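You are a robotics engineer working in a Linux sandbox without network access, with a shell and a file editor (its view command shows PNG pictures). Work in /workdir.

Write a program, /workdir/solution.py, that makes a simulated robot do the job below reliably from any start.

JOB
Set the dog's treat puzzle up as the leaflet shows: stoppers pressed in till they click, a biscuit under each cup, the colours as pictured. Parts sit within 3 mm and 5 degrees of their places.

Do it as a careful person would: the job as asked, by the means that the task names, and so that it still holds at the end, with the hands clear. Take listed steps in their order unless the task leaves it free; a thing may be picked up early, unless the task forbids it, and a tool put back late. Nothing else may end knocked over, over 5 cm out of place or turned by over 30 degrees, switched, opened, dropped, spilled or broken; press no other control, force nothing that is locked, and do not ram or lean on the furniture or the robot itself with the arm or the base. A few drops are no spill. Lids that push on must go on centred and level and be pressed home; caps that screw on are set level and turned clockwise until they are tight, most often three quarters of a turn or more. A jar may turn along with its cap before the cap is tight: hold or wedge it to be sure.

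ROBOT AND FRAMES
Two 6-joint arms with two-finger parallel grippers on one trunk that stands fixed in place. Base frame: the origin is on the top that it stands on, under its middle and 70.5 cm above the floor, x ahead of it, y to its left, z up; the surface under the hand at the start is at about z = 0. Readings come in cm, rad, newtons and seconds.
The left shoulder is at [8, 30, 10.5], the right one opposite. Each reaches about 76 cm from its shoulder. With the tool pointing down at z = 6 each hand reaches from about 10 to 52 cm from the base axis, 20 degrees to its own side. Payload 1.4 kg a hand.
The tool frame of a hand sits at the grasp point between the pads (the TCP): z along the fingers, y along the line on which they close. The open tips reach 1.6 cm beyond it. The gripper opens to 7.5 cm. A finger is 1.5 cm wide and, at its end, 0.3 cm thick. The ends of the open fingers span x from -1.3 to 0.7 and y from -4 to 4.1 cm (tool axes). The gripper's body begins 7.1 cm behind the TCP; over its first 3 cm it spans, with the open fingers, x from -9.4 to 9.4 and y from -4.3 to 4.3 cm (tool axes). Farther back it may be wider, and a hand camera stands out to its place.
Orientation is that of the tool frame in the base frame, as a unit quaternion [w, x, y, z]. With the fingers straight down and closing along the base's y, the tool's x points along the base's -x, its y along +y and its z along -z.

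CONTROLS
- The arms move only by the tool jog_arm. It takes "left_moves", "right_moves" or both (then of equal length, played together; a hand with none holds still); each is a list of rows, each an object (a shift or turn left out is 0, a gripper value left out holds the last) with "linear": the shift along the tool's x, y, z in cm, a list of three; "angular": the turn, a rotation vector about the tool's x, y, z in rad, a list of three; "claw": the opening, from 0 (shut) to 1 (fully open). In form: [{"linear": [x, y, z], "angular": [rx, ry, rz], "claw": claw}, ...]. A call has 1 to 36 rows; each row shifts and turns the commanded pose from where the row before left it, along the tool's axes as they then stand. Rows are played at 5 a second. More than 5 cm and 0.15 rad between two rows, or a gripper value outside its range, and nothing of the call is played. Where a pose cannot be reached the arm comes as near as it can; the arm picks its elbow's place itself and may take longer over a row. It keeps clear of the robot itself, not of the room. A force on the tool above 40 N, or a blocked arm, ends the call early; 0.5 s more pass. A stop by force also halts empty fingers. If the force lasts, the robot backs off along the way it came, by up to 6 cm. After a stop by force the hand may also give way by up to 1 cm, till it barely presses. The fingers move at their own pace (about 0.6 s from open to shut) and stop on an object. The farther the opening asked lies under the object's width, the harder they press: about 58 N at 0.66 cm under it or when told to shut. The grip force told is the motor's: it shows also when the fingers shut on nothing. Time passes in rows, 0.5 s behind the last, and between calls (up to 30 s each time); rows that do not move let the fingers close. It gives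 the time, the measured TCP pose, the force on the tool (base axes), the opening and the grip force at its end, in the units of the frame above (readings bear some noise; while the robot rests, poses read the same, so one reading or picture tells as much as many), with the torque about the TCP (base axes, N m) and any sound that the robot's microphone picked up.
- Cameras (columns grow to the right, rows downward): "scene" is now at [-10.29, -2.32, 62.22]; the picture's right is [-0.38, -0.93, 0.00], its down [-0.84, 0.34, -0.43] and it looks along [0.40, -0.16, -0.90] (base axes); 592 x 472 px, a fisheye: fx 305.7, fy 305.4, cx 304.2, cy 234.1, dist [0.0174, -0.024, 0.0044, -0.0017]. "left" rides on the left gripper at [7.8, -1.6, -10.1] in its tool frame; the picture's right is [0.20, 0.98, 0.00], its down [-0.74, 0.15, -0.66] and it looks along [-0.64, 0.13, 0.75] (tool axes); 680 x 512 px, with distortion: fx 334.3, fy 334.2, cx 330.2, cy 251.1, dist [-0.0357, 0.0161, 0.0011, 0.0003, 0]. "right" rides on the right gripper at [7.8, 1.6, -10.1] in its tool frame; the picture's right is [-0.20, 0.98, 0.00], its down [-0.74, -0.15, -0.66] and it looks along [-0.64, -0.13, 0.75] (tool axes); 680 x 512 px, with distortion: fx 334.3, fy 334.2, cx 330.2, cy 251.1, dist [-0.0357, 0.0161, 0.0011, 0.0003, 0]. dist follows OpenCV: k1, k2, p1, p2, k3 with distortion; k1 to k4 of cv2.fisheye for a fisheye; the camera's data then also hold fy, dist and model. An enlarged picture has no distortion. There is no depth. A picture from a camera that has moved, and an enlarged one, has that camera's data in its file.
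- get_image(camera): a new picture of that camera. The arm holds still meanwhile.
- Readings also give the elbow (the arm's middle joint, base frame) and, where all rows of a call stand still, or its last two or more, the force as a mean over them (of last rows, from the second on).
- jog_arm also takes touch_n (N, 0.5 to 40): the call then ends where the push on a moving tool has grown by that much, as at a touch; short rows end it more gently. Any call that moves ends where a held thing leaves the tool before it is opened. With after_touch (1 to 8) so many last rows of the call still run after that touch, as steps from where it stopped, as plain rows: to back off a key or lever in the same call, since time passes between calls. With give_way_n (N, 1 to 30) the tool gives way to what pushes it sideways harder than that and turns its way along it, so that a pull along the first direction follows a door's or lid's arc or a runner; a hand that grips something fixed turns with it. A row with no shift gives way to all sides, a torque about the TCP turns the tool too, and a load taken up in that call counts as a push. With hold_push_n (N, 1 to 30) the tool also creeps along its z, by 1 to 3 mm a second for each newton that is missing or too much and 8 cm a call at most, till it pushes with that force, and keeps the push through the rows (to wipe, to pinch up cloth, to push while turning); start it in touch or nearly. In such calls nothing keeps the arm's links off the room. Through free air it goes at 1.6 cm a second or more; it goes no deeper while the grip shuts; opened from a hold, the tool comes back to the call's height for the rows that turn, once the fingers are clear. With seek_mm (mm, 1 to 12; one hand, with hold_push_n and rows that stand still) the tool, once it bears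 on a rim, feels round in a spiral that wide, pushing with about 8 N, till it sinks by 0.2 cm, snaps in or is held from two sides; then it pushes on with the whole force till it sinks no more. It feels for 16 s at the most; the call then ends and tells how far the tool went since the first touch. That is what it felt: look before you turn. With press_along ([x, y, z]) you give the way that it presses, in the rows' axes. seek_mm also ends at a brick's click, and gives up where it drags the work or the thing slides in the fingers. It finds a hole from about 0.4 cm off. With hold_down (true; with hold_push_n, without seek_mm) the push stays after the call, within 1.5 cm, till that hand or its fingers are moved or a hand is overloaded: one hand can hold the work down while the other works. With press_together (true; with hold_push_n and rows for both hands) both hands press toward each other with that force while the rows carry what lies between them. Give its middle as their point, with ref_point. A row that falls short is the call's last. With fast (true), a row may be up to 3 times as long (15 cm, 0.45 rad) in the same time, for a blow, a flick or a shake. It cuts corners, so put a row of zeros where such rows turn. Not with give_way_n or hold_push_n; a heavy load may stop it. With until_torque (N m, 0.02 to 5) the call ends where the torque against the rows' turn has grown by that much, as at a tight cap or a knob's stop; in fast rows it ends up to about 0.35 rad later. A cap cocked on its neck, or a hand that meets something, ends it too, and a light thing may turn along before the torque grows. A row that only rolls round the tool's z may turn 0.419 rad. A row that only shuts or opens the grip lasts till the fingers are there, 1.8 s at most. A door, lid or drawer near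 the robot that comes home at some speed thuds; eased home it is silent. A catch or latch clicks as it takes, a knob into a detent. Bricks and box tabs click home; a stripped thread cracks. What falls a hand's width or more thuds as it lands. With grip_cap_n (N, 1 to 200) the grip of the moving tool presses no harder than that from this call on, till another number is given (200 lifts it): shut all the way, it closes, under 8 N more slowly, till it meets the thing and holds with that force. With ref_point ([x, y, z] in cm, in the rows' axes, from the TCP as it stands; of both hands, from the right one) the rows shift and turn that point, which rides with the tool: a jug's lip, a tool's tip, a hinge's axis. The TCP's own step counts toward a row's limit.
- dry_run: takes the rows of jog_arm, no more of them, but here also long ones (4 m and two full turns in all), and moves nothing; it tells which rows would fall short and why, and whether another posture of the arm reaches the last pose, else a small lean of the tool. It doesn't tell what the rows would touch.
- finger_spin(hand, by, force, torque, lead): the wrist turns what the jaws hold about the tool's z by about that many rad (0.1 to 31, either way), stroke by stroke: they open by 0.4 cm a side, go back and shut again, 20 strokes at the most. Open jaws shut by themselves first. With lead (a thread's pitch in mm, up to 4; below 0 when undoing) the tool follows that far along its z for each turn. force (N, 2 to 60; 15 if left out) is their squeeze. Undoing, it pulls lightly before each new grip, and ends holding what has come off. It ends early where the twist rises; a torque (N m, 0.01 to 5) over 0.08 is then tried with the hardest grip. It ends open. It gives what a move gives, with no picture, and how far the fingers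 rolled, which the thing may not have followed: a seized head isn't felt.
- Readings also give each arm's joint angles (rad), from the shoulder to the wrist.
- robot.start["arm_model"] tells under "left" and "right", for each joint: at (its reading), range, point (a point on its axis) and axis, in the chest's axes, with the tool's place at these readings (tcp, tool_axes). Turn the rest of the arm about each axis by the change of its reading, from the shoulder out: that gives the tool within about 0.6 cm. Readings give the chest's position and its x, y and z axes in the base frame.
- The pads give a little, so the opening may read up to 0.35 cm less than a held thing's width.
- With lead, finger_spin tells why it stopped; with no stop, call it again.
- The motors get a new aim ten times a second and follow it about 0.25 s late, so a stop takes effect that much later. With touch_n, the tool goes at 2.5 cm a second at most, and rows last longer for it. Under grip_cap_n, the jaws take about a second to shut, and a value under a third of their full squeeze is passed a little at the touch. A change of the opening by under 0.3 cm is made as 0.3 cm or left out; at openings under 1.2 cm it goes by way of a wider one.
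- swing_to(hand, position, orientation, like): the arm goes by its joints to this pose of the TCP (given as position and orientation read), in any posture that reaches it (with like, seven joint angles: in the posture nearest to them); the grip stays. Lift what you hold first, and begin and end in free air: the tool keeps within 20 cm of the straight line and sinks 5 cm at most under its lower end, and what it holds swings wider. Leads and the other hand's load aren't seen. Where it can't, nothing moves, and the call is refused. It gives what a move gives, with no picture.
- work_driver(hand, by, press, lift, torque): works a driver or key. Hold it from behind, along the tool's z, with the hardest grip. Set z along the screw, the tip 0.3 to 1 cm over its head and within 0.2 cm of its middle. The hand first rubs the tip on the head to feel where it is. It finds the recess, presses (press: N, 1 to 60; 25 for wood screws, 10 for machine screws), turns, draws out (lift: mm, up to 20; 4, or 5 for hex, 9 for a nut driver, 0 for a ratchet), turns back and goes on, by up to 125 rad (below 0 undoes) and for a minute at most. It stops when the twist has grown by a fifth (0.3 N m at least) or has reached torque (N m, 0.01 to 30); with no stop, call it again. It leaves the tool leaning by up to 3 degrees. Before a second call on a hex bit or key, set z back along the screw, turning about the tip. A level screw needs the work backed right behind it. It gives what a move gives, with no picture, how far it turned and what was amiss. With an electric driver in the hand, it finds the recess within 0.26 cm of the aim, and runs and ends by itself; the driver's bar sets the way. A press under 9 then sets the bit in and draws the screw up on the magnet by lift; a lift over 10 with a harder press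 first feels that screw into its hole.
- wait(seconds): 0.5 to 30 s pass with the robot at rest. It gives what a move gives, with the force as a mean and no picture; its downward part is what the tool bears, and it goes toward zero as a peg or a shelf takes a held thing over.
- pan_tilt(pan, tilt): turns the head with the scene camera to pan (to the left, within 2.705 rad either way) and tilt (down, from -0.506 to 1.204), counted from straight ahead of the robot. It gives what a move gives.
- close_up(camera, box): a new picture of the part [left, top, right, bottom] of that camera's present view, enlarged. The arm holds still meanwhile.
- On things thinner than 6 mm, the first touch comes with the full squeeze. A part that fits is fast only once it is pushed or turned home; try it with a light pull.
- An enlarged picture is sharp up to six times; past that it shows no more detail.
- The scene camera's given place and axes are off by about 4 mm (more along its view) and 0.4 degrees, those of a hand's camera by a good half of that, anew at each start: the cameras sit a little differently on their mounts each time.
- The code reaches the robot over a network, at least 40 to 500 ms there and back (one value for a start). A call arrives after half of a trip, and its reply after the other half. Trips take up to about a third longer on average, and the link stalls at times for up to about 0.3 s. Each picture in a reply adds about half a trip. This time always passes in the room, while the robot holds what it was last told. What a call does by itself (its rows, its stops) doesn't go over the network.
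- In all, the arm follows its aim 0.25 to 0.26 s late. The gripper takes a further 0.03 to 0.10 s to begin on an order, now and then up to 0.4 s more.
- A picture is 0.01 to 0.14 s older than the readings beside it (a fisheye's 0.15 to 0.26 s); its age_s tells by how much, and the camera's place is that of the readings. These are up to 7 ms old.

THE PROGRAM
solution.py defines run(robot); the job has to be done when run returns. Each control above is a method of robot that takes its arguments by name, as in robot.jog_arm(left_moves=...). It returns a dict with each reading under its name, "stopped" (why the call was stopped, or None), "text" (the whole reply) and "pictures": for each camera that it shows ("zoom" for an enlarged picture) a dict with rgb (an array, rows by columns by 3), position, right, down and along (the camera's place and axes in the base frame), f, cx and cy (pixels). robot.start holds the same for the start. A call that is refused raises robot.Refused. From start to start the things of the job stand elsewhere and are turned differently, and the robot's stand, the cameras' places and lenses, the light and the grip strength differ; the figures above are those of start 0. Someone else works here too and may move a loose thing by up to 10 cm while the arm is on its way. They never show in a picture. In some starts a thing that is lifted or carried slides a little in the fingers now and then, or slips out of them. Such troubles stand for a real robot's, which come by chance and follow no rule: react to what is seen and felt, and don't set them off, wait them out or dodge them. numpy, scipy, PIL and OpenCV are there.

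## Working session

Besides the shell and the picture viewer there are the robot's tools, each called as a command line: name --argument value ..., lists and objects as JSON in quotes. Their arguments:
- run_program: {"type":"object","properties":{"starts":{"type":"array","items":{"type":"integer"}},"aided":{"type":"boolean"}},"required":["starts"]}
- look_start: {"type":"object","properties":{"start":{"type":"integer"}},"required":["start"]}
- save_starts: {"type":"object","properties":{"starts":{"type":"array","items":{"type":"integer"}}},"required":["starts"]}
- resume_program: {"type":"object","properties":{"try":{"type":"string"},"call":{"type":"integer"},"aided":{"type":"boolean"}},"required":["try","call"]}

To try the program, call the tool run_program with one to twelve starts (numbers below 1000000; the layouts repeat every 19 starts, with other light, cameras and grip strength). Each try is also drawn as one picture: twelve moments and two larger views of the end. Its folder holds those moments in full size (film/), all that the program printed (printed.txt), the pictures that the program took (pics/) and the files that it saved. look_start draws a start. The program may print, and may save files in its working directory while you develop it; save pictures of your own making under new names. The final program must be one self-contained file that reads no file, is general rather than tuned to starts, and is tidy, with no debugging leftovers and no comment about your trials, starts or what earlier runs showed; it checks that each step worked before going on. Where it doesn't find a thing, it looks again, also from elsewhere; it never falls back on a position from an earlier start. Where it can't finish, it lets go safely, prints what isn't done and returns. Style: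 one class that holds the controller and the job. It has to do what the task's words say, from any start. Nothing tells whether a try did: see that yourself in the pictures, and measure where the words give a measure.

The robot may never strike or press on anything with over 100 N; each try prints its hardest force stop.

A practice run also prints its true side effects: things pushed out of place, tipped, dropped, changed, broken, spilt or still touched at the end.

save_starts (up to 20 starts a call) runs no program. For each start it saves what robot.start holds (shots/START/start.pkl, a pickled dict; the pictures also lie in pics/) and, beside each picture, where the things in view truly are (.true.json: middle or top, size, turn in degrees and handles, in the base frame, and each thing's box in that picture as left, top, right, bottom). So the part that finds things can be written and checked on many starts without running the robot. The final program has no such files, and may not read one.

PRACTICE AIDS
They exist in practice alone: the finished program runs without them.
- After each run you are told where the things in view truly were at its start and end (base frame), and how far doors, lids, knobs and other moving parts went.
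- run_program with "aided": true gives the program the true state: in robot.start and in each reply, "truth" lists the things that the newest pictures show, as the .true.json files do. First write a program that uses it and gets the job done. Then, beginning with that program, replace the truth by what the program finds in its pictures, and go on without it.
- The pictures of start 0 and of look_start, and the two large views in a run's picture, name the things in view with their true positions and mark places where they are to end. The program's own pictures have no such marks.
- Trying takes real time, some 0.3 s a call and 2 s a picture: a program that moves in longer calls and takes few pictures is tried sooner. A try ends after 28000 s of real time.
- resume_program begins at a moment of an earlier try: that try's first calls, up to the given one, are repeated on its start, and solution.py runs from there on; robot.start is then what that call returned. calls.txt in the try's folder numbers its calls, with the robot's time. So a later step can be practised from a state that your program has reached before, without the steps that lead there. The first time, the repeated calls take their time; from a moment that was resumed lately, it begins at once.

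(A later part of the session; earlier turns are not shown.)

```bash
cd /workdir && sed -n 1,380p src/d_job.py
```

```text
# ---------------------------------------------------------------- the job

SEEN, FOUND = 0.3, 0.42  # how clearly an outline has to show where it is expected, and elsewhere
FELT = 2.5  # N of grip
PATIENCE = 9  # tries for one step


class TreatPuzzle:
    """Moves the arms, keeps track of the parts and builds the puzzle.

    A step that goes wrong raises RuntimeError; `build` then clears the hands, looks again and repeats it.
    """

    def __init__(self, robot):
        self.robot = robot
        self.arms = [make_arm(robot.start, name) for name in ("left", "right")]
        self.head_mount = np.eye(4)
        self.board = self.leaflet = None
        self.trays, self.loose, self.placed, self.doubts, self.steps = [], [], [], [], []
        self.drop = None
        self.sure = self.clicked = False
        self.tries, self.chance = 0, np.random.default_rng(0)
        self.note(robot.start)

    # ------------------------------------------------------------ what stands where

    def things(self, *without):
        """Everything known that stands, as (shape, pose)."""
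        items = [self.board, self.leaflet, *self.loose, *self.placed]
        items = [item for item in items if item and all(item is not other for other in without)]
        return [(item.kind, self.pose_of(item)) for item in items] + [(kind.rim, T) for kind, T in self.trays]

    def pose_of(self, item):
        return self.board.T @ item.seat if hasattr(item, "seat") else item.T

    def forget(self, item):
        self.loose = [other for other in self.loose if other is not item]
        self.placed = [other for other in self.placed if other is not item]

    def missing(self):
        """How many parts of each name are not known to be anywhere."""
        known = self.loose + self.placed + [arm.held for arm in self.arms if arm.held]
        return Counter(kind.name for kind in KIT) - Counter(item.kind.name for item in known)

    def room(self, arm, tool, hand):
        """The free distance round a hand and what it holds, even if that slides, and their lowest height."""
        bodies = [(hand, tool)]
        for depth in {0, max(0, slack(arm.held) - 1)} if arm.held else ():
            bodies.append((arm.held.kind, shift(z=-depth) @ tool @ arm.held.grip))
        return clearance(bodies, self.things() + ROBOT), min(lowest(body, T) for body, T in bodies)

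    # ------------------------------------------------------------ moving

    def note(self, reply):
        """Takes over the readings and checks that the hands still have what they held."""
        self.clicked |= "snap" in reply.get("heard", "")
        for arm in self.arms:
            joints = np.array(reply[arm.name + "_joint angles"])[arm.moving]
            arm.q = joints_at(arm, read_tool(reply, arm.name), joints)
            arm.gap, arm.squeeze = reply[arm.name + "_finger_gap"], reply[arm.name + "_gripper_force"]
        for arm in self.arms:
            if arm.held and (arm.gap < arm.held.width - 0.8 or arm.squeeze < 1.2):
                name, arm.held, self.drop = arm.held.kind.name, None, (arm, *tool_at(arm)[:2, 3])
                raise RuntimeError(f"the {name} has slipped out of the fingers")

    def jog(self, arm, rows, **options):
        """Plays rows and returns the last reply; it ends early where the robot stops."""
        arm.parked = False
        for first in range(0, len(rows), 36):
            reply = self.robot.jog_arm(**{arm.name + "_moves": rows[first:first + 36]}, **options)
            self.note(reply)
            if reply["stopped"] or "out of reach" in reply["text"]:
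                break
        return reply

    def move(self, arm, target, tolerance=0.3, pace=1.5, **options):
        """Moves the tool straight to a pose and tells whether nothing stopped it."""
        for _ in range(3):
            path = glide(arm, arm.q, target, pace)
            if self.jog(arm, rows_along(arm, path), **options)["stopped"]:
                return False
            if distance(tool_at(arm), tool_at(arm, path[-1])) < tolerance:
                break
        return True

    def route(self, arm, goal, hand):
        """The joint paths up, across and down to a goal. Parts are carried as low as is safe."""
        floor = 2.5 if arm.held and self.sure and not self.missing() else 17
        best = -np.inf, None
        for height in range(6, 36, 3):
            up, down = (glide(arm, q, shift(z=max(0, height - tool_at(arm, q)[2, 3])) @ tool_at(arm, q))
                        for q in (arm.q, goal))
            across = sweep(up[-1], down[-1])
            rooms = np.array([self.room(arm, tool_at(arm, q), hand) for q in across[::2] + across[-1:]])
            spare = min(rooms[:, 0].min() - 1.8, rooms[:, 1].min() - floor)
            if spare > best[0] + 0.1:
                best = spare, (up, across, down[::-1])
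            if spare >= 0:
                break
        return best[1]

    def travel(self, arm, target, gap=None, descend=True):
        """Lifts the hand, takes it across and brings it down to a pose."""
        goal = solve(arm, target)
        for _ in range(3):
            up, across, down = self.route(arm, goal, gripper(max(arm.gap, gap or 0), arm.side))
            path = up + across + (down if descend else [])
            rows = rows_along(arm, path)
            if gap is not None:
                rows[len(rows) // 2]["claw"] = min(gap / 7.5, 1.0)
            reply = self.jog(arm, rows)
            if not reply["stopped"] and distance(tool_at(arm), tool_at(arm, path[-1])) < 3:
                return
            if "out of reach" not in reply["text"]:
                break
        raise RuntimeError(f"the {arm.name} arm was stopped on its way")

    def set_gap(self, arm, gap, **options):
        self.jog(arm, [{"claw": min(gap / 7.5, 1.0)}, {}, {}], **options)

    def rise(self, arm):
        """Lifts a hand straight up from among the things."""
        tool = tool_at(arm)
        if tool[2, 3] < 21:
            self.move(arm, shift(z=22 - tool[2, 3]) @ tool, tolerance=2)

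    def use(self, arm):
        """Parks the other arms out of this one's way; with None, all arms out of the head's view."""
        for other in self.arms:
            if other is not arm and not other.parked:
                yaw = 100 * other.side
                self.travel(other, tool_pose(carry(level(other.points[0] * [1, 1, 0], yaw), (29, 0, 24)), yaw, 28))
                other.parked = True

    # ------------------------------------------------------------ seeing

    def look(self, arm):
        view = make_view(self.robot.get_image(camera=arm.name)["pictures"][arm.name])
        arm.q = joints_at(arm, view.T @ inverse(arm.read_mount), arm.q - arm.offsets)
        view.T = tool_at(arm) @ arm.mount
        view.hiders = [(gripper(arm.gap + (0.7 if arm.held else 0), None), tool_at(arm))]
        return view

    def overview(self, point, width):
        """An enlarged picture from the head of the stretch of table round a point."""
        self.use(None)
        camera = make_view(self.robot.start["pictures"]["scene"])
        sight = np.asarray(point) - camera.T[:3, 3]
        down = np.arctan2(-sight[2], np.hypot(sight[0], sight[1]))
        self.note(self.robot.pan_tilt(pan=float(np.arctan2(sight[1], sight[0])), tilt=float(min(down, 1.2))))
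        half = camera.f[0] * np.arctan(width / 2 / np.linalg.norm(sight))
        box = np.r_[np.maximum(camera.centre - half, 0), np.minimum(camera.centre + half, camera.size)]
        view = make_view(self.robot.close_up(camera="scene", box=box.astype(int).tolist())["pictures"]["zoom"])
        view.T = view.T @ self.head_mount
        return view

    def look_at(self, arm, x, y):
        """Takes a picture of a place on the table with a hand's camera, from a safe height."""
        self.use(arm)
        point = np.array([x, y, 0.0])
        for height in 21, 24, 27:
            target = tool_pose(point + Z * height, bearing(arm, point), 15)
            if self.room(arm, tool_at(arm, solve(arm, target)), gripper(7.5, arm.side))[0] > 2.5:
                break
        self.travel(arm, shift(*-4 * unit(point - arm.points[0]) * [1, 1, 0]) @ target, 7.5)
        return self.look(arm)

    @staticmethod
    def shows(view, kind, result, others):
        """Whether a fit leaves no doubt that it has found a thing of this kind."""
        clear = result.share > FOUND and result.sight > 0.4
        return clear and colour_match(view, kind, result.T, others) > 0.5

    def find_board(self):
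        """Finds the board, which lies flat on the table and so also shows how the head's camera is off."""
        attitudes = [level((0, 0, 0), yaw) for yaw in range(-45, 46, 3)]
        for point in (28, -8, 0), (28, 12, 0), (28, -28, 0):
            view = self.overview(point, 50)
            for guess in search(view, BOARD, attitudes, table_places((10, 50), (-40, 30), 0, 0.65), 5):
                others = [(item.kind, guess @ item.seat) for item in self.placed]
                result = fit(view, BOARD, guess, (2, 2, 1, 0.4, 0.4, 5), 1.25, others, tries=3)
                if self.shows(view, BOARD, result, others):
                    self.board = SimpleNamespace(kind=BOARD, T=level((*result.T[:2, 3], 0), heading(result.T)))
                    self.head_mount = self.head_mount @ inverse(view.T) @ self.board.T @ inverse(result.T) @ view.T
                    return
        raise RuntimeError("the board is nowhere to be seen")

    def read_leaflet(self):
        """The cups in the order of the wells, as the leaflet's view from above has them."""
        attitudes = [level((0, 0, 0), yaw) for yaw in range(-30, 31, 3)]
        disc, slips = (table_places((-size, size), (-size, size), 0, 0.25) @ PAGE for size in (0.6, 2.0))
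        pictured = slips[:, None, None] + PICTURED_WELLS[:, None] + disc
        for point in (50, 15, 10), (50, -10, 10), (45, 30, 10), (50, 5, 5):
            view = self.overview(point, 62)
            guesses = search(view, LEAFLET, attitudes, table_places((25, 60), (-45, 45), 0, 1.0), 5)
            fits = [fit(view, LEAFLET, T, (2, 2, 0.3, 0.3, 0.3, 5), 2.0, tries=3) for T in guesses]
            for result in sorted(fits, key=lambda result: -result.share):
                if self.shows(view, LEAFLET, result, []):
                    self.leaflet = SimpleNamespace(kind=LEAFLET, T=result.T)
                    colours = np.median(sample(view.smooth, project(view, carry(result.T, pictured))), axis=2)
                    matches = [(resemblance(colours, [cup.printed for cup in order]).min(1).max(), order)
                               for order in permutations(CUPS)]
                    (match, order), (second, _) = sorted(matches, key=lambda match: -match[0])[:2]
                    if match > max(0.2, 1.5 * second):
                        return order
        raise RuntimeError("the leaflet cannot be read")

    def find_trays(self, views):
        self.trays, others = [], self.things()
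        for kind in TRAYS:
            attitudes = [level((0, 0, 0), yaw + flip) for yaw in range(-30, 31, 4) for flip in (0, 180)]
            places = table_places((12, 45), (-60, 45), 0, 0.8)
            guesses = [(view, T) for view in views for T in search(view, kind, attitudes, places, 2)
                       if all(distance(T, other) > 20 for _, other in self.trays)]
            fits = [(view, fit(view, kind, T, (1, 1, 0.2, 0.3, 0.3, 3), 1.0, others, tries=3)) for view, T in guesses]
            found = [result for view, result in fits if self.shows(view, kind, result, others)]
            if found:
                T = max(found, key=lambda result: result.score * result.sight).T
                self.trays.append((kind, level((*T[:2, 3], 0), heading(T))))

    def spot(self, view, kind, fallen, area):
        """Fits of loose parts that a picture shows; the less of one is in sight, the clearer it has to be."""
        others, count = self.things(), self.missing()[kind.name] + 4
        places = table_places(*area, TRAY_FLOOR / 2, 1.3 * kind.grain)
        places[depth_in(BOARD.solids[0], carry(inverse(self.board.T), places + Z)) > 0, 2] = BOARD_TOP
        variants = 3 if fallen or kind.period == 180 else 1
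        guesses = search(view, kind, attitudes_of(kind, fallen), places, count * variants, variants)
        guesses += [self.board.T @ seat @ shift(z=height) for other, seat in self.undone()[:1] if fallen and other is kind
                    for height in (0, kind.entry)]
        fits = [fit(view, kind, T, leeway(kind, fallen), 0.75, others, tries=3) for T in guesses
                if clearance([(kind, T)], self.things(self.board), 0) > -1]
        return [result for result in fits
                if self.shows(view, kind, result, others) and result.share > FOUND + 0.4 * (1 - result.sight)]

    def collect(self, views, fallen, area=((6, 52), (-66, 50))):
        """Adds the missing parts that the pictures show; those that a closer look has belied count less."""
        for name in list(self.missing()):
            kind, found = KINDS[name], []
            middle = shift(*kind.middle)
            for result in (result for view in views for result in self.spot(view, kind, fallen, area)):
                doubts = sum(distance(result.T, item.T) < 1.5 and angle(result.T, item.T) < 12 for item in self.doubts)
                found.append((result.score - 0.1 * doubts, result.T))
            for score, T in sorted(found, key=lambda entry: -entry[0]):
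                twins = [distance(T @ middle, place @ middle) for other, place in self.things() if other is kind]
                apart = all(gap > max(2.4, kind.radius / 2) for gap in twins)
                if score > 0.35 and self.missing()[name] and apart and clearance([(kind, T)], self.things(), 0) > -0.95:
                    self.loose.append(SimpleNamespace(kind=kind, T=T, fallen=fallen))

    def track(self, view, item, reach):
        """Measures a loose part again and tells whether it is still there."""
        kind, others = item.kind, self.things(item)
        result = fit(view, kind, item.T, leeway(kind, item.fallen), reach, others, tries=5)
        if not self.shows(view, kind, result, others):
            return False
        item.T = result.T
        return True

    def survey(self, fallen):
        """Checks the loose parts with the head, and looks for those that are missing."""
        views = [self.overview(point, 48) for point in ((29, 23, 2), (29, -42, 4), (26, -9, 2))]
        self.loose = [item for item in self.loose if any(self.track(view, item, 0.75) for view in views)]
        self.collect(views, fallen)
        if len(self.trays) < len(TRAYS):
            self.find_trays(views)

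    def hunt(self, fallen):
        """Looks for the parts that are still missing from one place after another, first where one fell."""
        left, right = self.arms
        places = [(right, 28, -42), (right, 22, -54), (right, 36, -12), (left, 28, 26), (left, 22, 2), (left, 26, 40),
                  (right, 44, -36), (right, 18, -16), (left, 38, 6)]
        for arm, x, y in ([self.drop] if self.drop else []) + places:
            if self.missing():
                self.collect([self.look_at(arm, x, y)], fallen)

    def sight_board(self, arm, view, first):
        """Where a hand's picture has the board; at first the arm's errors may put it far from its place."""
        T = self.board.T
        if first:
            attitudes = [turn((np.array(step) - 1) * 4 * DEG) @ pose(T[:3, :3]) for step in np.ndindex(3, 3, 3)]
            places = T[:3, 3] + np.vstack([table_places((-4, 4), (-4, 4), z, 0.65) for z in (-1.5, 0, 1.5)])
            starts = search(view, BOARD, attitudes, places, 5)
            result = fit(view, BOARD, T, (2, 2, 2, 4, 4, 4), 1.2, starts=starts, tries=3)
        else:
            wrist = inverse(T) @ tool_at(arm) @ shift(z=-12)
            result = fit(view, BOARD, T, (1, 1, 1, 4, 4, 4), 1.2, pivot=wrist, tries=6)
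        if result.share > FOUND:
            return result.T
        if first:
            raise RuntimeError("the board is not where it was")
        return self.sight_board(arm, view, True)

    def calibrate(self, arm):
        """Finds the camera's place from the fingers, and the arm's errors from three views of the board."""
        self.use(arm)
        sightings = []
        for aside, roll, lean, height in (-4, 0, 16, 12), (10, 30, 35, 18), (6, 40, 5, 9):
            point = carry(self.board.T, (0, aside * arm.side, BOARD_TOP))
            target = tool_pose(point, bearing(arm, point) + roll * arm.side, lean) @ shift(z=-height)
            if sightings:
                self.jog(arm, rows_along(arm, sweep(arm.q, solve(arm, target))))
            else:
                self.travel(arm, target)
            view, tool = self.look(arm), tool_at(arm)
            if not sightings:
                bare = SimpleNamespace(**{**vars(view), "hiders": []})
                fingers = fit(bare, gripper(arm.gap, None), tool, (0.2, 0.2, 0.2, 0.1, 0.1, 0.1), 0.7, pivot=np.eye(4))
                arm.mount = inverse(fingers.T) @ view.T
                view.T = tool @ arm.mount
            joints = arm.q - arm.offsets
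            sightings.append((joints, self.board.T @ inverse(self.sight_board(arm, view, not sightings)) @ tool))
            arm.offsets, arm.base = fit_errors(arm, sightings)
            arm.q = joints + arm.offsets

    def measure_held(self, arm, view):
        """Measures how a part sits in the fingers, and looks along it whether it has slid."""
        item, kind, tool, others = arm.held, arm.held.kind, tool_at(arm), self.things()
        result = fit_held(view, kind, tool, [item.taken, item.grip], others)
        rolls = (0, -7, 7) if kind is BOTTLE else (0,)
        slid = max((fit_held(view, kind, tool, [item.grip @ level(-Z * depth, roll) for roll in rolls], others, True)
                    for depth in np.arange(0.5, slack(item) + 0.5, 0.6)), key=lambda other: other.score)
        if slid.score > result.score + 0.05 and slid.share > SEEN:
            grips = [inverse(tool) @ slid.T @ shift(x, 0, z) for x in (0, -0.4, 0.4) for z in (0, -0.3, 0.3)]
            result = fit_held(view, kind, tool, grips, others, True)
            item.taken = inverse(tool) @ result.T
        if result.share < SEEN:
            raise RuntimeError(f"the {kind.name} is not seen in the fingers")
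        item.grip = inverse(tool) @ result.T
        return result.T

    def measure_seat(self, view, kind, seat, hiders, reach=0.6):
        """Where a seat is now, from the board and the parts that it holds."""
        uprights = [item for item in self.placed if item.kind is UPRIGHT]
        others, model = self.things(self.board, *uprights) + hiders, board_with(uprights)
        board = fit(view, model, self.board.T, (0.5, 0.5, 0.3, 0.3, 0.3, 1.5), reach, others, tries=5)
        if board.share < SEEN:
            raise RuntimeError("the board is not where it was")
        if kind is not STOPPER:
            self.board.T = board.T
            return board.T @ seat
        bottle = min((item for item in self.placed if item.kind is BOTTLE), key=lambda item: distance(item.seat, seat))
        result = fit(view, BOTTLE, board.T @ bottle.seat, (0.2, 0.3, 0.2, 0.7, 4, 1), 0.6, self.things(bottle) + hiders,
                     pivot=np.eye(4), tries=3)
        if result.share > SEEN:
            bottle.hangs = inverse(board.T) @ result.T
        return board.T @ bottle.hangs @ inverse(bottle.seat) @ seat

    def misplaced(self, view, item):
        """Whether a picture clearly shows that a part is not in its seat."""
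        kind = item.kind
        goal = self.measure_seat(view, kind, item.seat, [] if kind is UPRIGHT else [(kind, self.pose_of(item))])
        others, spin = self.things(item), kind.period == 180
        snug = fit(view, kind, goal, (0.1, 0.1, 0.1, 1.5, 1.5, 0.1 + spin), 0.3, others, tries=3)
        free = fit(view, kind, goal, (0.6, 0.6, 0.6, 6, 6, 0.1 + 6 * spin), 0.9, others, tries=5)
        off = distance(goal @ shift(*kind.middle), free.T @ shift(*kind.middle)) > 0.35 or angle(goal, free.T) > 5
        return snug.sight > 0.3 and (snug.share < 0.17 or off and free.score > snug.score + 0.15)

    def inspect(self):
        """Checks from the head that the parts are still in their seats, and takes back the steps of the others."""
        self.find_board()
        view = self.overview(carry(self.board.T, (0, 0, 6)), 36)
        for item in self.placed[::-1]:
            if self.misplaced(view, item):
                print(f"Setback: a {item.kind.name} is no longer in its place")
                self.forget(item)

    # ------------------------------------------------------------ planning

    def whim(self):
        """A random cost, so that a step that has gone wrong is not tried in the same way each time."""
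        return self.chance.uniform(0, 2 * max(0, self.tries - 1))

    def strain(self, arm, tool, lift, margin):
        """How badly a pose suits an arm; infinite unless it reaches the pose and can lift the tool from it."""
        if abs(wrap(heading(tool) + 180 - bearing(arm, tool[:3, 3]))) > 115:
            return np.inf
        q, raised = solve(arm, tool, margin=margin), shift(z=lift) @ tool
        if not (reaches(arm, tool, q) and reaches(arm, raised, solve(arm, raised, q, margin))):
            return np.inf
```

```bash
cd /workdir && sed -n 381,730p src/d_job.py
```

```text
        return ((q[4] - np.pi / 2) / 0.6) ** 2 + q[5] ** 2 + max(0, -tool[1, 3] * arm.side - 16)

    def best_turn(self, arm, kind, T, grasp, opening, lift, obstacles, strict=True):
        """The cost and the turn, of those that leave a part at T as it is, that suit the arm best."""
        hand, options = gripper(grasp.width + opening, arm.side), []
        for yaw in range(0, 360, kind.period):
            twist = turn(Z * yaw * DEG)
            tool = T @ twist @ grasp.T
            cost = self.strain(arm, tool, lift, 0.1 if strict else 0.04)
            if kind is STOPPER and T[2, 3] > 10:
                cost += 6 * (tool[:3, 1] @ self.board.T[:3, 1]) ** 2
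            options.append((cost, twist))
        best = np.inf, None
        for cost, twist in sorted(options, key=lambda option: option[0]):
            if cost < best[0]:
                room = clearance([(hand, T @ twist @ grasp.T)], obstacles + ROBOT, 2)
                if room > (0.25 if strict else -0.2):
                    best = min(best, (cost + 3 * (2 - room) ** 2, twist), key=lambda option: option[0])
        return best

    def plan_direct(self, item, seat):
        """The arm and the grasp, if any, with which a part can both be taken and be put in its seat."""
        kind, best = item.kind, (np.inf, None)
        ends = (self.board.T @ seat, 0.8, kind.hover, self.things(item, self.board)), (item.T, 2, 1, self.things(item))
        for arm in sorted(self.arms, key=lambda arm: abs(arm.points[0, 1] - item.T[1, 3])):
            for grasp in sorted(kind.grasps, key=lambda grasp: grasp.cost):
                cost = grasp.cost + self.whim()
                for T, opening, lift, obstacles in ends:
                    if cost < best[0]:
                        more, twist = self.best_turn(arm, kind, T, grasp, opening, lift, obstacles)
                        cost += more
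                if cost < best[0]:
                    best = cost, (arm, SimpleNamespace(T=twist @ grasp.T, width=grasp.width, direct=True))
        return best[1]

    def free_spots(self, item):
        """The level places near a part, well clear of everything else, at which it could be set down."""
        spots, others = table_places((14, 46), (-52, 40), 0, 3), self.things(item) + ROBOT
        for _, T in self.trays:
            spots[(np.abs(carry(inverse(T), spots)[:, :2]) < (11, 15)).all(1), 2] = TRAY_FLOOR
        board = carry(inverse(self.board.T), spots)
        spots = spots[(np.abs(board[:, :2]) > (9.2, 12.5)).any(1)]
        rooms = np.array([clearance([(PROBE, shift(*spot))], others, 7) for spot in spots])
        costs = np.linalg.norm(spots - item.T[:3, 3], axis=1) / 8 - rooms + [self.whim() / 4 for _ in spots]
        return [spots[i] for i in np.argsort(costs) if rooms[i] > 2.5][:30]

    def place_for(self, arm, item, grasp, T, spots):
        """A pose at one of the spots, T turned about the vertical, in which the arm can let go of a part."""
        hand, obstacles = gripper(grasp.width + 1, arm.side), self.things(item) + ROBOT + BOUNDS
        for spot, yaw in product(spots, (0, 30, -30, 60, -60, 85, -85)):
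            goal = level(spot, bearing(arm, spot) + yaw - heading(T @ grasp.T) - 180) @ T
            tool = goal @ grasp.T
            bodies = [(item.kind, shift(z=1.3) @ goal), (hand, tool), (hand, tool @ shift(z=-4))]
            if self.strain(arm, tool, 2, 0.08) < 12 and clearance(bodies, obstacles) > 0.9:
                return goal
        return None

    def can_take(self, arm, item, grasp):
        tool = item.T @ grasp.T
        shut, wide = (gripper(grasp.width + opening, arm.side) for opening in (0.4, 2))
        back = self.standoff(item.kind, item.T, tool)
        return (self.strain(arm, tool, 1, 0.08) < 12 and distance(tool_at(arm, solve(arm, back)), back) < 0.3
                and clearance([(shut, tool), (wide, tool)], [(item.kind, item.T)]) > 0.05
                and clearance([(wide, tool), (wide, back)], self.things(item) + ROBOT) > 0.1 - 0.05 * self.tries)

    def plan_detour(self, item):
        """The arm and the grasp, if any, with which a part is best stood up or brought into the open."""
        spots, options = self.free_spots(item), []
        for arm in self.arms:
            for grasp in holds_on(item, arm.side):
                grasp.feasible, extra = None, grasp.cost + abs(arm.points[0, 1] - item.T[1, 3]) / 30 + self.whim() / 2
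                options += [(cost + extra, arm, grasp, T) for cost, T in releases(item.kind, grasp, arm.side)]
        failed = set()
        for _, arm, grasp, T in sorted(options, key=lambda option: option[0]):
            if grasp.feasible is None:
                grasp.feasible = self.can_take(arm, item, grasp)
            tool = T @ grasp.T
            posture = arm.name, round(tool[2, 0], 1), round(tool[2, 3])
            if grasp.feasible and posture not in failed:
                if self.place_for(arm, item, grasp, T, spots) is not None:
                    return arm, grasp
                failed.add(posture)
        return None

    def plan(self, item, seat):
        plan = tilt(item.T) < 25 and self.plan_direct(item, seat) or self.plan_detour(item)
        if not plan:
            raise RuntimeError(f"neither arm can take the {item.kind.name}")
        return plan

    # ------------------------------------------------------------ handling

    @staticmethod
    def standoff(kind, T, tool):
        """The pose, drawn back along the fingers, at which their tips are well above the part."""
        top = carry(T, kind.points)[:, 2].max()
        return tool @ shift(z=-(top + 4.5 - tool[2, 3]) / max(-tool[2, 2], 0.75))

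    def approach(self, kind, seat):
        """Brings a hand over a loose part, and follows the part if someone has moved it."""
        for _ in range(5):
            items = [item for item in self.loose if item.kind is kind]
            if not items:
                break
            item = min(items, key=lambda item: (not item.fallen, distance(item.T, self.board.T @ seat)))
            arm, grasp = self.plan(item, seat)
            self.use(arm)
            self.travel(arm, self.standoff(kind, item.T, item.T @ grasp.T), grasp.width + 2)
            planned, view = item.T, self.look(arm)
            if not self.track(view, item, 1.2):
                self.forget(item)
                self.doubts.append(item)
                self.collect([view], item.fallen, planned[:2, 3:] + (-13, 13))
                if len(items) > sum(other.kind is kind for other in self.loose):
                    break
            elif distance(planned, item.T) < 2 and angle(planned, item.T) < 12:
                return arm, item, grasp
        raise RuntimeError(f"no {kind.name} is to be seen where one was expected")

    def close_on(self, arm, kind, width):
        """Shuts the fingers on a part.

        Even a capped grip meets a thing with a jolt. So the fingers take only their smallest step onto a
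        brittle part, from a millimetre nearer each time, till they feel it.
        """
        if kind.force:
            self.set_gap(arm, 0, grip_cap_n=kind.force)
            return
        for gap in width + np.array([0.25, 0.15, 0.05, -0.05]):
            rows = [row for step in (0.8, 0, -0.19) for row in ({"claw": (gap + step) / 7.5}, {})]
            self.jog(arm, rows + [{}], grip_cap_n=200)
            if arm.squeeze > FELT:
                return

    def take(self, arm, item, grasp):
        kind = item.kind
        self.move(arm, self.standoff(kind, item.T, item.T @ grasp.T), 0.5)
        self.move(arm, item.T @ grasp.T @ shift(z=-1.8), 0.5, touch_n=12)
        before = item.T
        if not self.track(self.look(arm), item, 0.5) and not item.fallen or distance(before, item.T) > 1:
            raise RuntimeError(f"the {kind.name} has moved")
        self.move(arm, item.T @ grasp.T, 0.15, touch_n=10)
        self.close_on(arm, kind, grasp.width)
        if abs(arm.gap - grasp.width) > 0.6 or arm.squeeze < FELT:
            raise RuntimeError(f"the fingers missed the {kind.name}")
        self.forget(item)
        grip = inverse(tool_at(arm)) @ item.T
        item.taken = item.grip = shift(y=-carry(grip, carry(grasp.T, PAD))[1]) @ grip
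        item.width, arm.held = grasp.width, item
        self.move(arm, shift(z=3) @ tool_at(arm), 1.0, pace=1.0)
        self.measure_held(arm, self.look(arm))

    def let_go(self, arm, opening):
        width, arm.held = arm.held.width, None
        self.set_gap(arm, width + opening)

    def set_down(self, arm):
        """Sets the held part down at a free spot, standing if the grip allows it."""
        item = arm.held
        grasp, spots = SimpleNamespace(T=inverse(item.grip), width=item.width), self.free_spots(item)
        options = sorted(releases(item.kind, grasp, arm.side), key=lambda option: option[0])
        goals = (self.place_for(arm, item, grasp, T, spots) for _, T in options)
        goal = next((goal for goal in goals if goal is not None), None)
        if goal is None:
            goal = shift(*item.T[:2, 3], 1.5) @ resting(item.kind, pose(item.T[:3, :3]))
        self.travel(arm, shift(z=2 + slack(item)) @ goal @ grasp.T)
        with suppress(RuntimeError):
            self.measure_held(arm, self.look(arm))
        self.bring(arm, goal, 1.2, touch_n=10)
        self.move(arm, goal @ inverse(item.grip), 0.25, pace=0.5, touch_n=6)
        self.let_go(arm, 1.0)
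        self.set_gap(arm, item.width + 2.5)
        self.move(arm, tool_at(arm) @ shift(z=-4), 1.5)
        self.drop = arm, *goal[:2, 3]

    def measure(self, arm, seat, reach=0.6):
        """The poses of the held part and of its seat, from one picture."""
        view = self.look(arm)
        held = self.measure_held(arm, view)
        return held, self.measure_seat(view, arm.held.kind, seat, [(arm.held.kind, held)], reach)

    def bring(self, arm, goal, height, **options):
        """Moves the held part, in one go, to a height straight above a pose."""
        return self.move(arm, shift(z=height) @ goal @ inverse(arm.held.grip), np.inf, **options)

    @staticmethod
    def offset(arm, goal):
        """How far the held part is beside a pose and above it."""
        x, y, z = (tool_at(arm) @ arm.held.grip - goal)[:3, 3]
        return np.hypot(x, y), z

    def align(self, arm, seat):
        """Brings the held part just above its seat and returns the seat's pose.

        Coming down in small steps keeps the joints' friction on one side, so that corrections take effect.
        """
        entry = arm.held.kind.entry
        for _ in range(5):
            held, goal = self.measure(arm, seat)
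            beside, above = self.offset(arm, goal)
            if beside < 0.4 and above < entry + 1.5 and angle(held, goal) < 2:
                break
            self.bring(arm, goal, entry + 1.0)
        for _ in range(8):
            beside, above = self.offset(arm, goal)
            if beside < 0.08 and above < entry + 0.55:
                break
            self.bring(arm, goal, max(above - 0.5, min(above, entry + 0.35), entry + 0.15))
        return goal

    def press(self, arm, goal):
        """Pushes the held part ever harder till it is home or clicks, and takes the push off again.

        The uprights lean over under the least sideways force, so the push has to be truly vertical.
        """
        def is_home(margin):
            return self.clicked if kind is STOPPER else self.offset(arm, goal)[1] < margin

        kind, force, self.clicked = arm.held.kind, 0, False
        path = glide(arm, arm.q, goal @ inverse(arm.held.grip), 0.4)
        rest, step = path[-1], yielding(arm, path[-1], goal[:3, 3])
        reply = self.jog(arm, rows_along(arm, path), **({} if kind is STOPPER else {"touch_n": 6}))
        while force < kind.push and not is_home(0.15) and not reply["stopped"]:
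            reply = self.jog(arm, rows_along(arm, [rest + step * (force + more) for more in range(5)]))
            force += 4
        home = is_home(0.5 if kind is BISCUIT else 0.27)
        if force:
            self.jog(arm, rows_along(arm, [rest + step * less for less in range(force, -1, -2)]))
        return home or is_home(0.15)

    def lower(self, arm, seat):
        """Lowers the held part into its seat and tells whether it has gone home."""
        goal = self.align(arm, seat)
        if self.press(arm, goal):
            return True
        self.move(arm, shift(z=arm.held.kind.entry + 1.2 - self.offset(arm, goal)[1]) @ tool_at(arm), 0.5)
        return False

    def put(self, arm, seat):
        """Carries the held part to its seat, puts it in and checks that it stays there."""
        item, kind, goal = arm.held, arm.held.kind, self.board.T @ seat
        grasp = SimpleNamespace(T=inverse(item.grip), width=item.width)
        _, twist = self.best_turn(arm, kind, goal, grasp, 0.8, kind.hover, self.things(self.board), False)
        if twist is None:
            raise RuntimeError(f"the {kind.name} has turned in the fingers")
        self.travel(arm, shift(z=kind.hover) @ goal @ twist @ grasp.T, descend=False)
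        _, goal = self.measure(arm, seat, 1.2)
        self.travel(arm, shift(z=kind.hover) @ goal @ twist @ inverse(item.grip))
        if not any(self.lower(arm, seat @ twist @ shift(x=aside)) for aside in (0, 0, 0.2, -0.2, 0)):
            raise RuntimeError(f"the {kind.name} does not go in")
        self.let_go(arm, 0.8)
        self.move(arm, self.standoff(kind, self.board.T @ seat, tool_at(arm)), 1.5)
        self.placed.append(SimpleNamespace(kind=kind, seat=seat, hangs=seat))
        if self.misplaced(self.look(arm), self.placed[-1]):
            self.placed.pop()
            self.drop = arm, *goal[:2, 3]
            raise RuntimeError(f"the {kind.name} has not stayed in its place")

    # ------------------------------------------------------------ the steps

    def prepare(self):
        """Reads the leaflet, finds everything and calibrates the arms."""
        for arm in self.arms:
            self.rise(arm)
        self.find_board()
        cups = self.read_leaflet()
        self.steps = [(UPRIGHT, seat) for seat in MORTISES] + [(BOTTLE, seat) for seat in CRADLES]
        self.steps += [(STOPPER, seat @ MOUTH) for seat in CRADLES] + [(BISCUIT, seat) for seat in HOLLOWS[::-1]]
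        self.steps += list(zip(cups, WELLS))[::-1]
        self.survey(False)
        for _ in range(3):
            before = self.board.T
            try:
                for arm in self.arms:
                    self.calibrate(arm)
            except RuntimeError as setback:
                print(f"Setback: {setback}")
                before = None
            self.find_board()
            if before is not None and distance(before, self.board.T) < 0.3 and angle(before, self.board.T) < 1:
                self.hunt(False)
                self.sure = True
                return
        raise RuntimeError("the arms could not be calibrated")

    def undone(self):
        return [(kind, seat) for kind, seat in self.steps if not any(item.seat is seat for item in self.placed)]

    def clear_hands(self):
        for arm in self.arms:
            if arm.held:
                self.set_down(arm)
            elif not arm.parked:
                self.set_gap(arm, arm.gap + 1)
                self.rise(arm)
        self.use(None)

    def recover(self):
        """Gets the hands clear and finds everything anew."""
        self.clear_hands()
        self.inspect()
        self.survey(True)
        self.hunt(True)
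        self.sure = True

    def advance(self):
        """Does the next step or, where its part has to be stood up first, takes that part up."""
        kind, seat = self.undone()[0]
        arm, item, grasp = self.approach(kind, seat)
        self.take(arm, item, grasp)
        if grasp.direct:
            self.put(arm, seat)
            self.tries, self.doubts, self.drop = 0, [], None

    def build(self):
        self.prepare()
        for _ in range(len(self.steps) + 3 * PATIENCE):
            try:
                self.tries += 1
                if self.tries > 1:
                    self.recover()
                elif not self.undone():
                    self.inspect()
                if not self.undone():
                    return
                self.advance()
            except (RuntimeError, self.robot.Refused) as setback:
                print(f"Setback: {setback}")
                self.sure = False
            if self.tries >= PATIENCE:
                break
        raise RuntimeError("too many setbacks")

    def run(self):
        try:
            self.build()
            print("The puzzle is set up.")
        except (RuntimeError, self.robot.Refused) as reason:
            with suppress(RuntimeError, self.robot.Refused):
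                self.clear_hands()
            names = [kind.name for kind, _ in self.undone()] if self.steps else ["all parts"]
            print(f"Given up: {reason}. Not in place: {', '.join(names) or 'nothing that is known'}.")


def run(robot):
    TreatPuzzle(robot).run()
```

```bash
cd /workdir && cat layouts.py tmp/p1.py resume.py refit.py ed.py sm.sh lg.sh; ls runs | tail -5; ls runs/043* | head -30
```

```text
"""True layouts of the 19 starts, and a job object set up with them."""
import sys,glob,json,pickle; sys.path.insert(0,'/workdir')
from refit import *
from types import SimpleNamespace as NS
def truth(n):
    out=[]
    for f in glob.glob(f'/workdir/shots/{n}/pics/*.true.json'):
        for t in json.load(open(f))['things']:
            if not any(t['name']==o['name'] and t['centre']==o['centre'] for o in out): out.append(t)
    return out
def frame(t): return C.level((*t['centre'][:2],0),t['yaw']+90)
def make(n,cls=None):
    S=pickle.load(open(f'/workdir/shots/{n}/start.pkl','rb'))
    job=(cls or C.TreatPuzzle)(NS(start=S)); T=truth(n); by=lambda s:[t for t in T if t['name']==s]
    job.board=NS(kind=C.BOARD,T=frame(by('puzzle board')[0]))
    lf=by('treat puzzle leaflet'); job.leaflet=NS(kind=C.LEAFLET,T=frame(lf[0])@C.shift(-9.5,0,0)) if lf else None
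    ut=by('upright tray'); tt=by('treat tray')
    if ut: U=frame(ut[0])
    else: U=frame(max(by('puzzle upright'),key=lambda t:t['centre'][1]))@C.shift(-5.2,-7.5,0)
    L=[]
    for y in 7.5,0,-7.5: L.append((C.UPRIGHT,U@C.shift(5.2,y,0.5)))
    for y in 6.2,-6.2: L.append((C.BOTTLE,U@C.shift(-4.8,y,7.06)))
    for s,k in ('dog biscuit',[C.BISCUIT]*3),('hiding cup',[C.CUPS[0],C.CUPS[1],C.CUPS[2]]),('bottle stopper',[C.STOPPER]*2):
        for t,kk in zip(by(s),k): L.append((kk,C.level((*t['centre'][:2],0.4))))
    job.loose=[NS(kind=k,T=T) for k,T in L]
    return job
if __name__=='__main__':
    for n in range(19):
        T=truth(n); j=make(n)
        print(n,len(j.loose),j.board.T[:2,3],round(C.heading(j.board.T)),[(t['name'][:7],t['centre'][:2],t['yaw']+90) for t in T if 'tray' in t['name'] or 'leaf' in t['name']])
import sys,time; sys.path.insert(0,'/workdir')
from layouts import *
for n in map(int,sys.argv[1:]):
    j=make(n)
    steps=[(C.UPRIGHT,s) for s in C.MORTISES]+[(C.BOTTLE,s) for s in C.CRADLES]+[(C.STOPPER,s@C.MOUTH) for s in C.CRADLES]+[(C.BISCUIT,s) for s in C.WELLS[::-1]]+list(zip(C.CUPS,C.WELLS))[::-1]
    o=[]
    for kind,seat in steps:
        items=[i for i in j.loose if i.kind is kind]
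        if not items: o.append('-'); j.placed.append(NS(kind=kind,seat=seat)); continue
        it=min(items,key=lambda i:C.distance(i.T,j.board.T@seat))
        try:
            arm,g=j.plan(it,seat)
            T=it.T@g.T
            hand=C.gripper(g.width+.8,arm.side)
            c,tw=j.best_turn(arm,kind,j.board.T@seat,g,0.8,kind.hover,j.things(it,j.board))
            P=j.board.T@seat@tw@g.T
            r1=C.clearance([(C.gripper(g.width+2,arm.side),T)],j.things(it)+C.ROBOT); r2=C.clearance([(hand,P)],j.things(it,j.board)+C.ROBOT)
            q=C.solve(arm,P); m=np.minimum(q-arm.limits[0],arm.limits[1]-q); q1=C.solve(arm,T); m1=np.minimum(q1-arm.limits[0],arm.limits[1]-q1)
            o.append('%s%s l%.0f y%.0f/%.0f r%.1f/%.1f m%.2f/%.2f'%(kind.name[:2],arm.name[0].upper(),180-C.tilt(T),C.wrap(C.heading(T)+180),C.wrap(C.heading(P)+180),r1,r2,m1.min(),m.min()))
        except RuntimeError as e: o.append(kind.name[:2]+' FAIL')
        j.forget(it); j.placed.append(NS(kind=kind,seat=seat))
    print(n,'\n   '.join(' | '.join(x) for x in (o[:5],o[5:10],o[10:])),flush=True)
"""resume.py RUN CALL : builds solution.py with the state of that moment"""
import sys,glob,pickle,zlib,base64,os
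run=sorted(glob.glob(f'/workdir/runs/{sys.argv[1]}*'))[-1]
S=pickle.load(open(run+'/states.pkl','rb'))
if len(sys.argv)<3: print({k:len(s['placed']) for k,s in S.items()}); sys.exit()
os.system('/workdir/build.sh')
b=base64.b64encode(zlib.compress(pickle.dumps(S[int(sys.argv[2])]))).decode()
open('/workdir/solution.py','a').write(f'\nimport zlib,base64\nRESUME=pickle.loads(zlib.decompress(base64.b64decode("{b}")))\n')
print(os.path.basename(run))
"""Offline access to the fits of a run."""
import sys,glob,pickle,json,numpy as np
from PIL import Image
sys.path.insert(0,'/workdir/tmp')
import core as C
np.set_printoptions(precision=2, suppress=True, linewidth=200)
KINDS={k.name:k for k in C.KIT+[C.BOARD,C.LEAFLET]}
def D6(d): return np.r_[d[:3],np.degrees(d[3:])]
class Run:
    def __init__(s,name):
        s.dir=sorted(glob.glob(f'/workdir/runs/{name}*'))[-1]
        s.fits,s.draw,s.pics=pickle.load(open(s.dir+'/fits.pkl','rb'))[:3]
        s.files=dict(zip(s.pics,sorted((f for f in glob.glob(s.dir+'/pics/*.png') if '/000_' not in f),key=lambda f:int(f.split('/')[-1].split('_')[0]))))
    def view(s,n,T=None):
        f=s.files[n]; p=json.load(open(f[:-4]+'.json')); p['rgb']=np.array(Image.open(f).convert('RGB'))
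        v=C.make_view(p); v.side=1 if 'left' in f else -1; v.rgb=p['rgb']
        if T is not None: v.T=T
        return v
    def at(s,n,part=None):
        return [f for f in s.fits if f['views'][0][0]==n and (part is None or f['part']==part)]
    def setup(s,f,widen=0):
        n,T,h=f['views'][0]; v=s.view(n,T)
        v.hiders=[(C.gripper(abs(g)+widen,None),Tt) for g,Tt in h]
        return v,[(KINDS[k],T) for k,T in f['others'] if k in KINDS]
def sub(f,*pairs):
    f='/workdir/'+f; s=open(f).read()
    for a,b in pairs:
        assert a in s,(f,a)
        s=s.replace(a,b)
    open(f,'w').write(s)
def cut(f,a,b,new):
    f='/workdir/'+f; s=open(f).read(); i=s.index(a); j=s.index(b,i+1) if b else len(s)
    open(f,'w').write(s[:i]+new+s[j:])
#!/bin/bash
# sm.sh RUN : summary of all tries of a run
for d in /workdir/runs/$1*; do
 echo "== $(basename $d) steps $(grep -c STEP $d/log.txt) confirms $(grep -c CONFIRM $d/log.txt)"
 grep -E "PRINT|SLID|heard: [^s]|stopped in|Error" $d/log.txt | sed 's/ *\]/]/g; s/\[ */[/g; s/  */ /g; s/KEY.*//' | cut -c1-${W:-200}
 grep CONFIRM $d/log.txt | sed 's/\[ */[/g' | python3 -c "
import sys,re,numpy as np
for l in sys.stdin:
    v=np.array(l.split('[')[2].split(']')[0].split(),float)
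    if np.abs(v[:3]).max()>0.25 or np.abs(v[3:]).max()>2.5: print(l.strip())"
 grep MEASURE $d/log.txt | python3 -c "
import sys,re,numpy as np
for l in sys.stdin:
    v=np.array(l.split('grip [')[1].split(']')[0].split(),float)
    if np.abs(v[:3]).max()>0.45 or np.abs(v[3:]).max()>4: print(l.split(' off')[0],'grip',v)"
done
#!/bin/bash
# lg.sh run from to [pattern] : part of a log
f=$(ls -d /workdir/runs/$1* | tail -1)/log.txt
awk -v a=$2 -v b=$3 'match($0,/^\[[0-9]+\]/){n=substr($0,2,RLENGTH-2)+0; if(n>=a&&n<=b)print}' $f | grep -E "${4:-.}" | sed 's/ *\]/]/g; s/\[ */[/g; s/  */ /g' | cut -c1-${W:-210}
043_start15
043_start16
043_start17
043_start6
043_start8
runs/043_start12:
calls.txt
film
film.png
fits.pkl
log.txt
pics
printed.txt
replies.pkl
solution.py
states.pkl

runs/043_start13:
calls.txt
film
film.png
fits.pkl
log.txt
pics
printed.txt
replies.pkl
solution.py
states.pkl

runs/043_start14:
calls.txt
film
film.png
fits.pkl
log.txt
```

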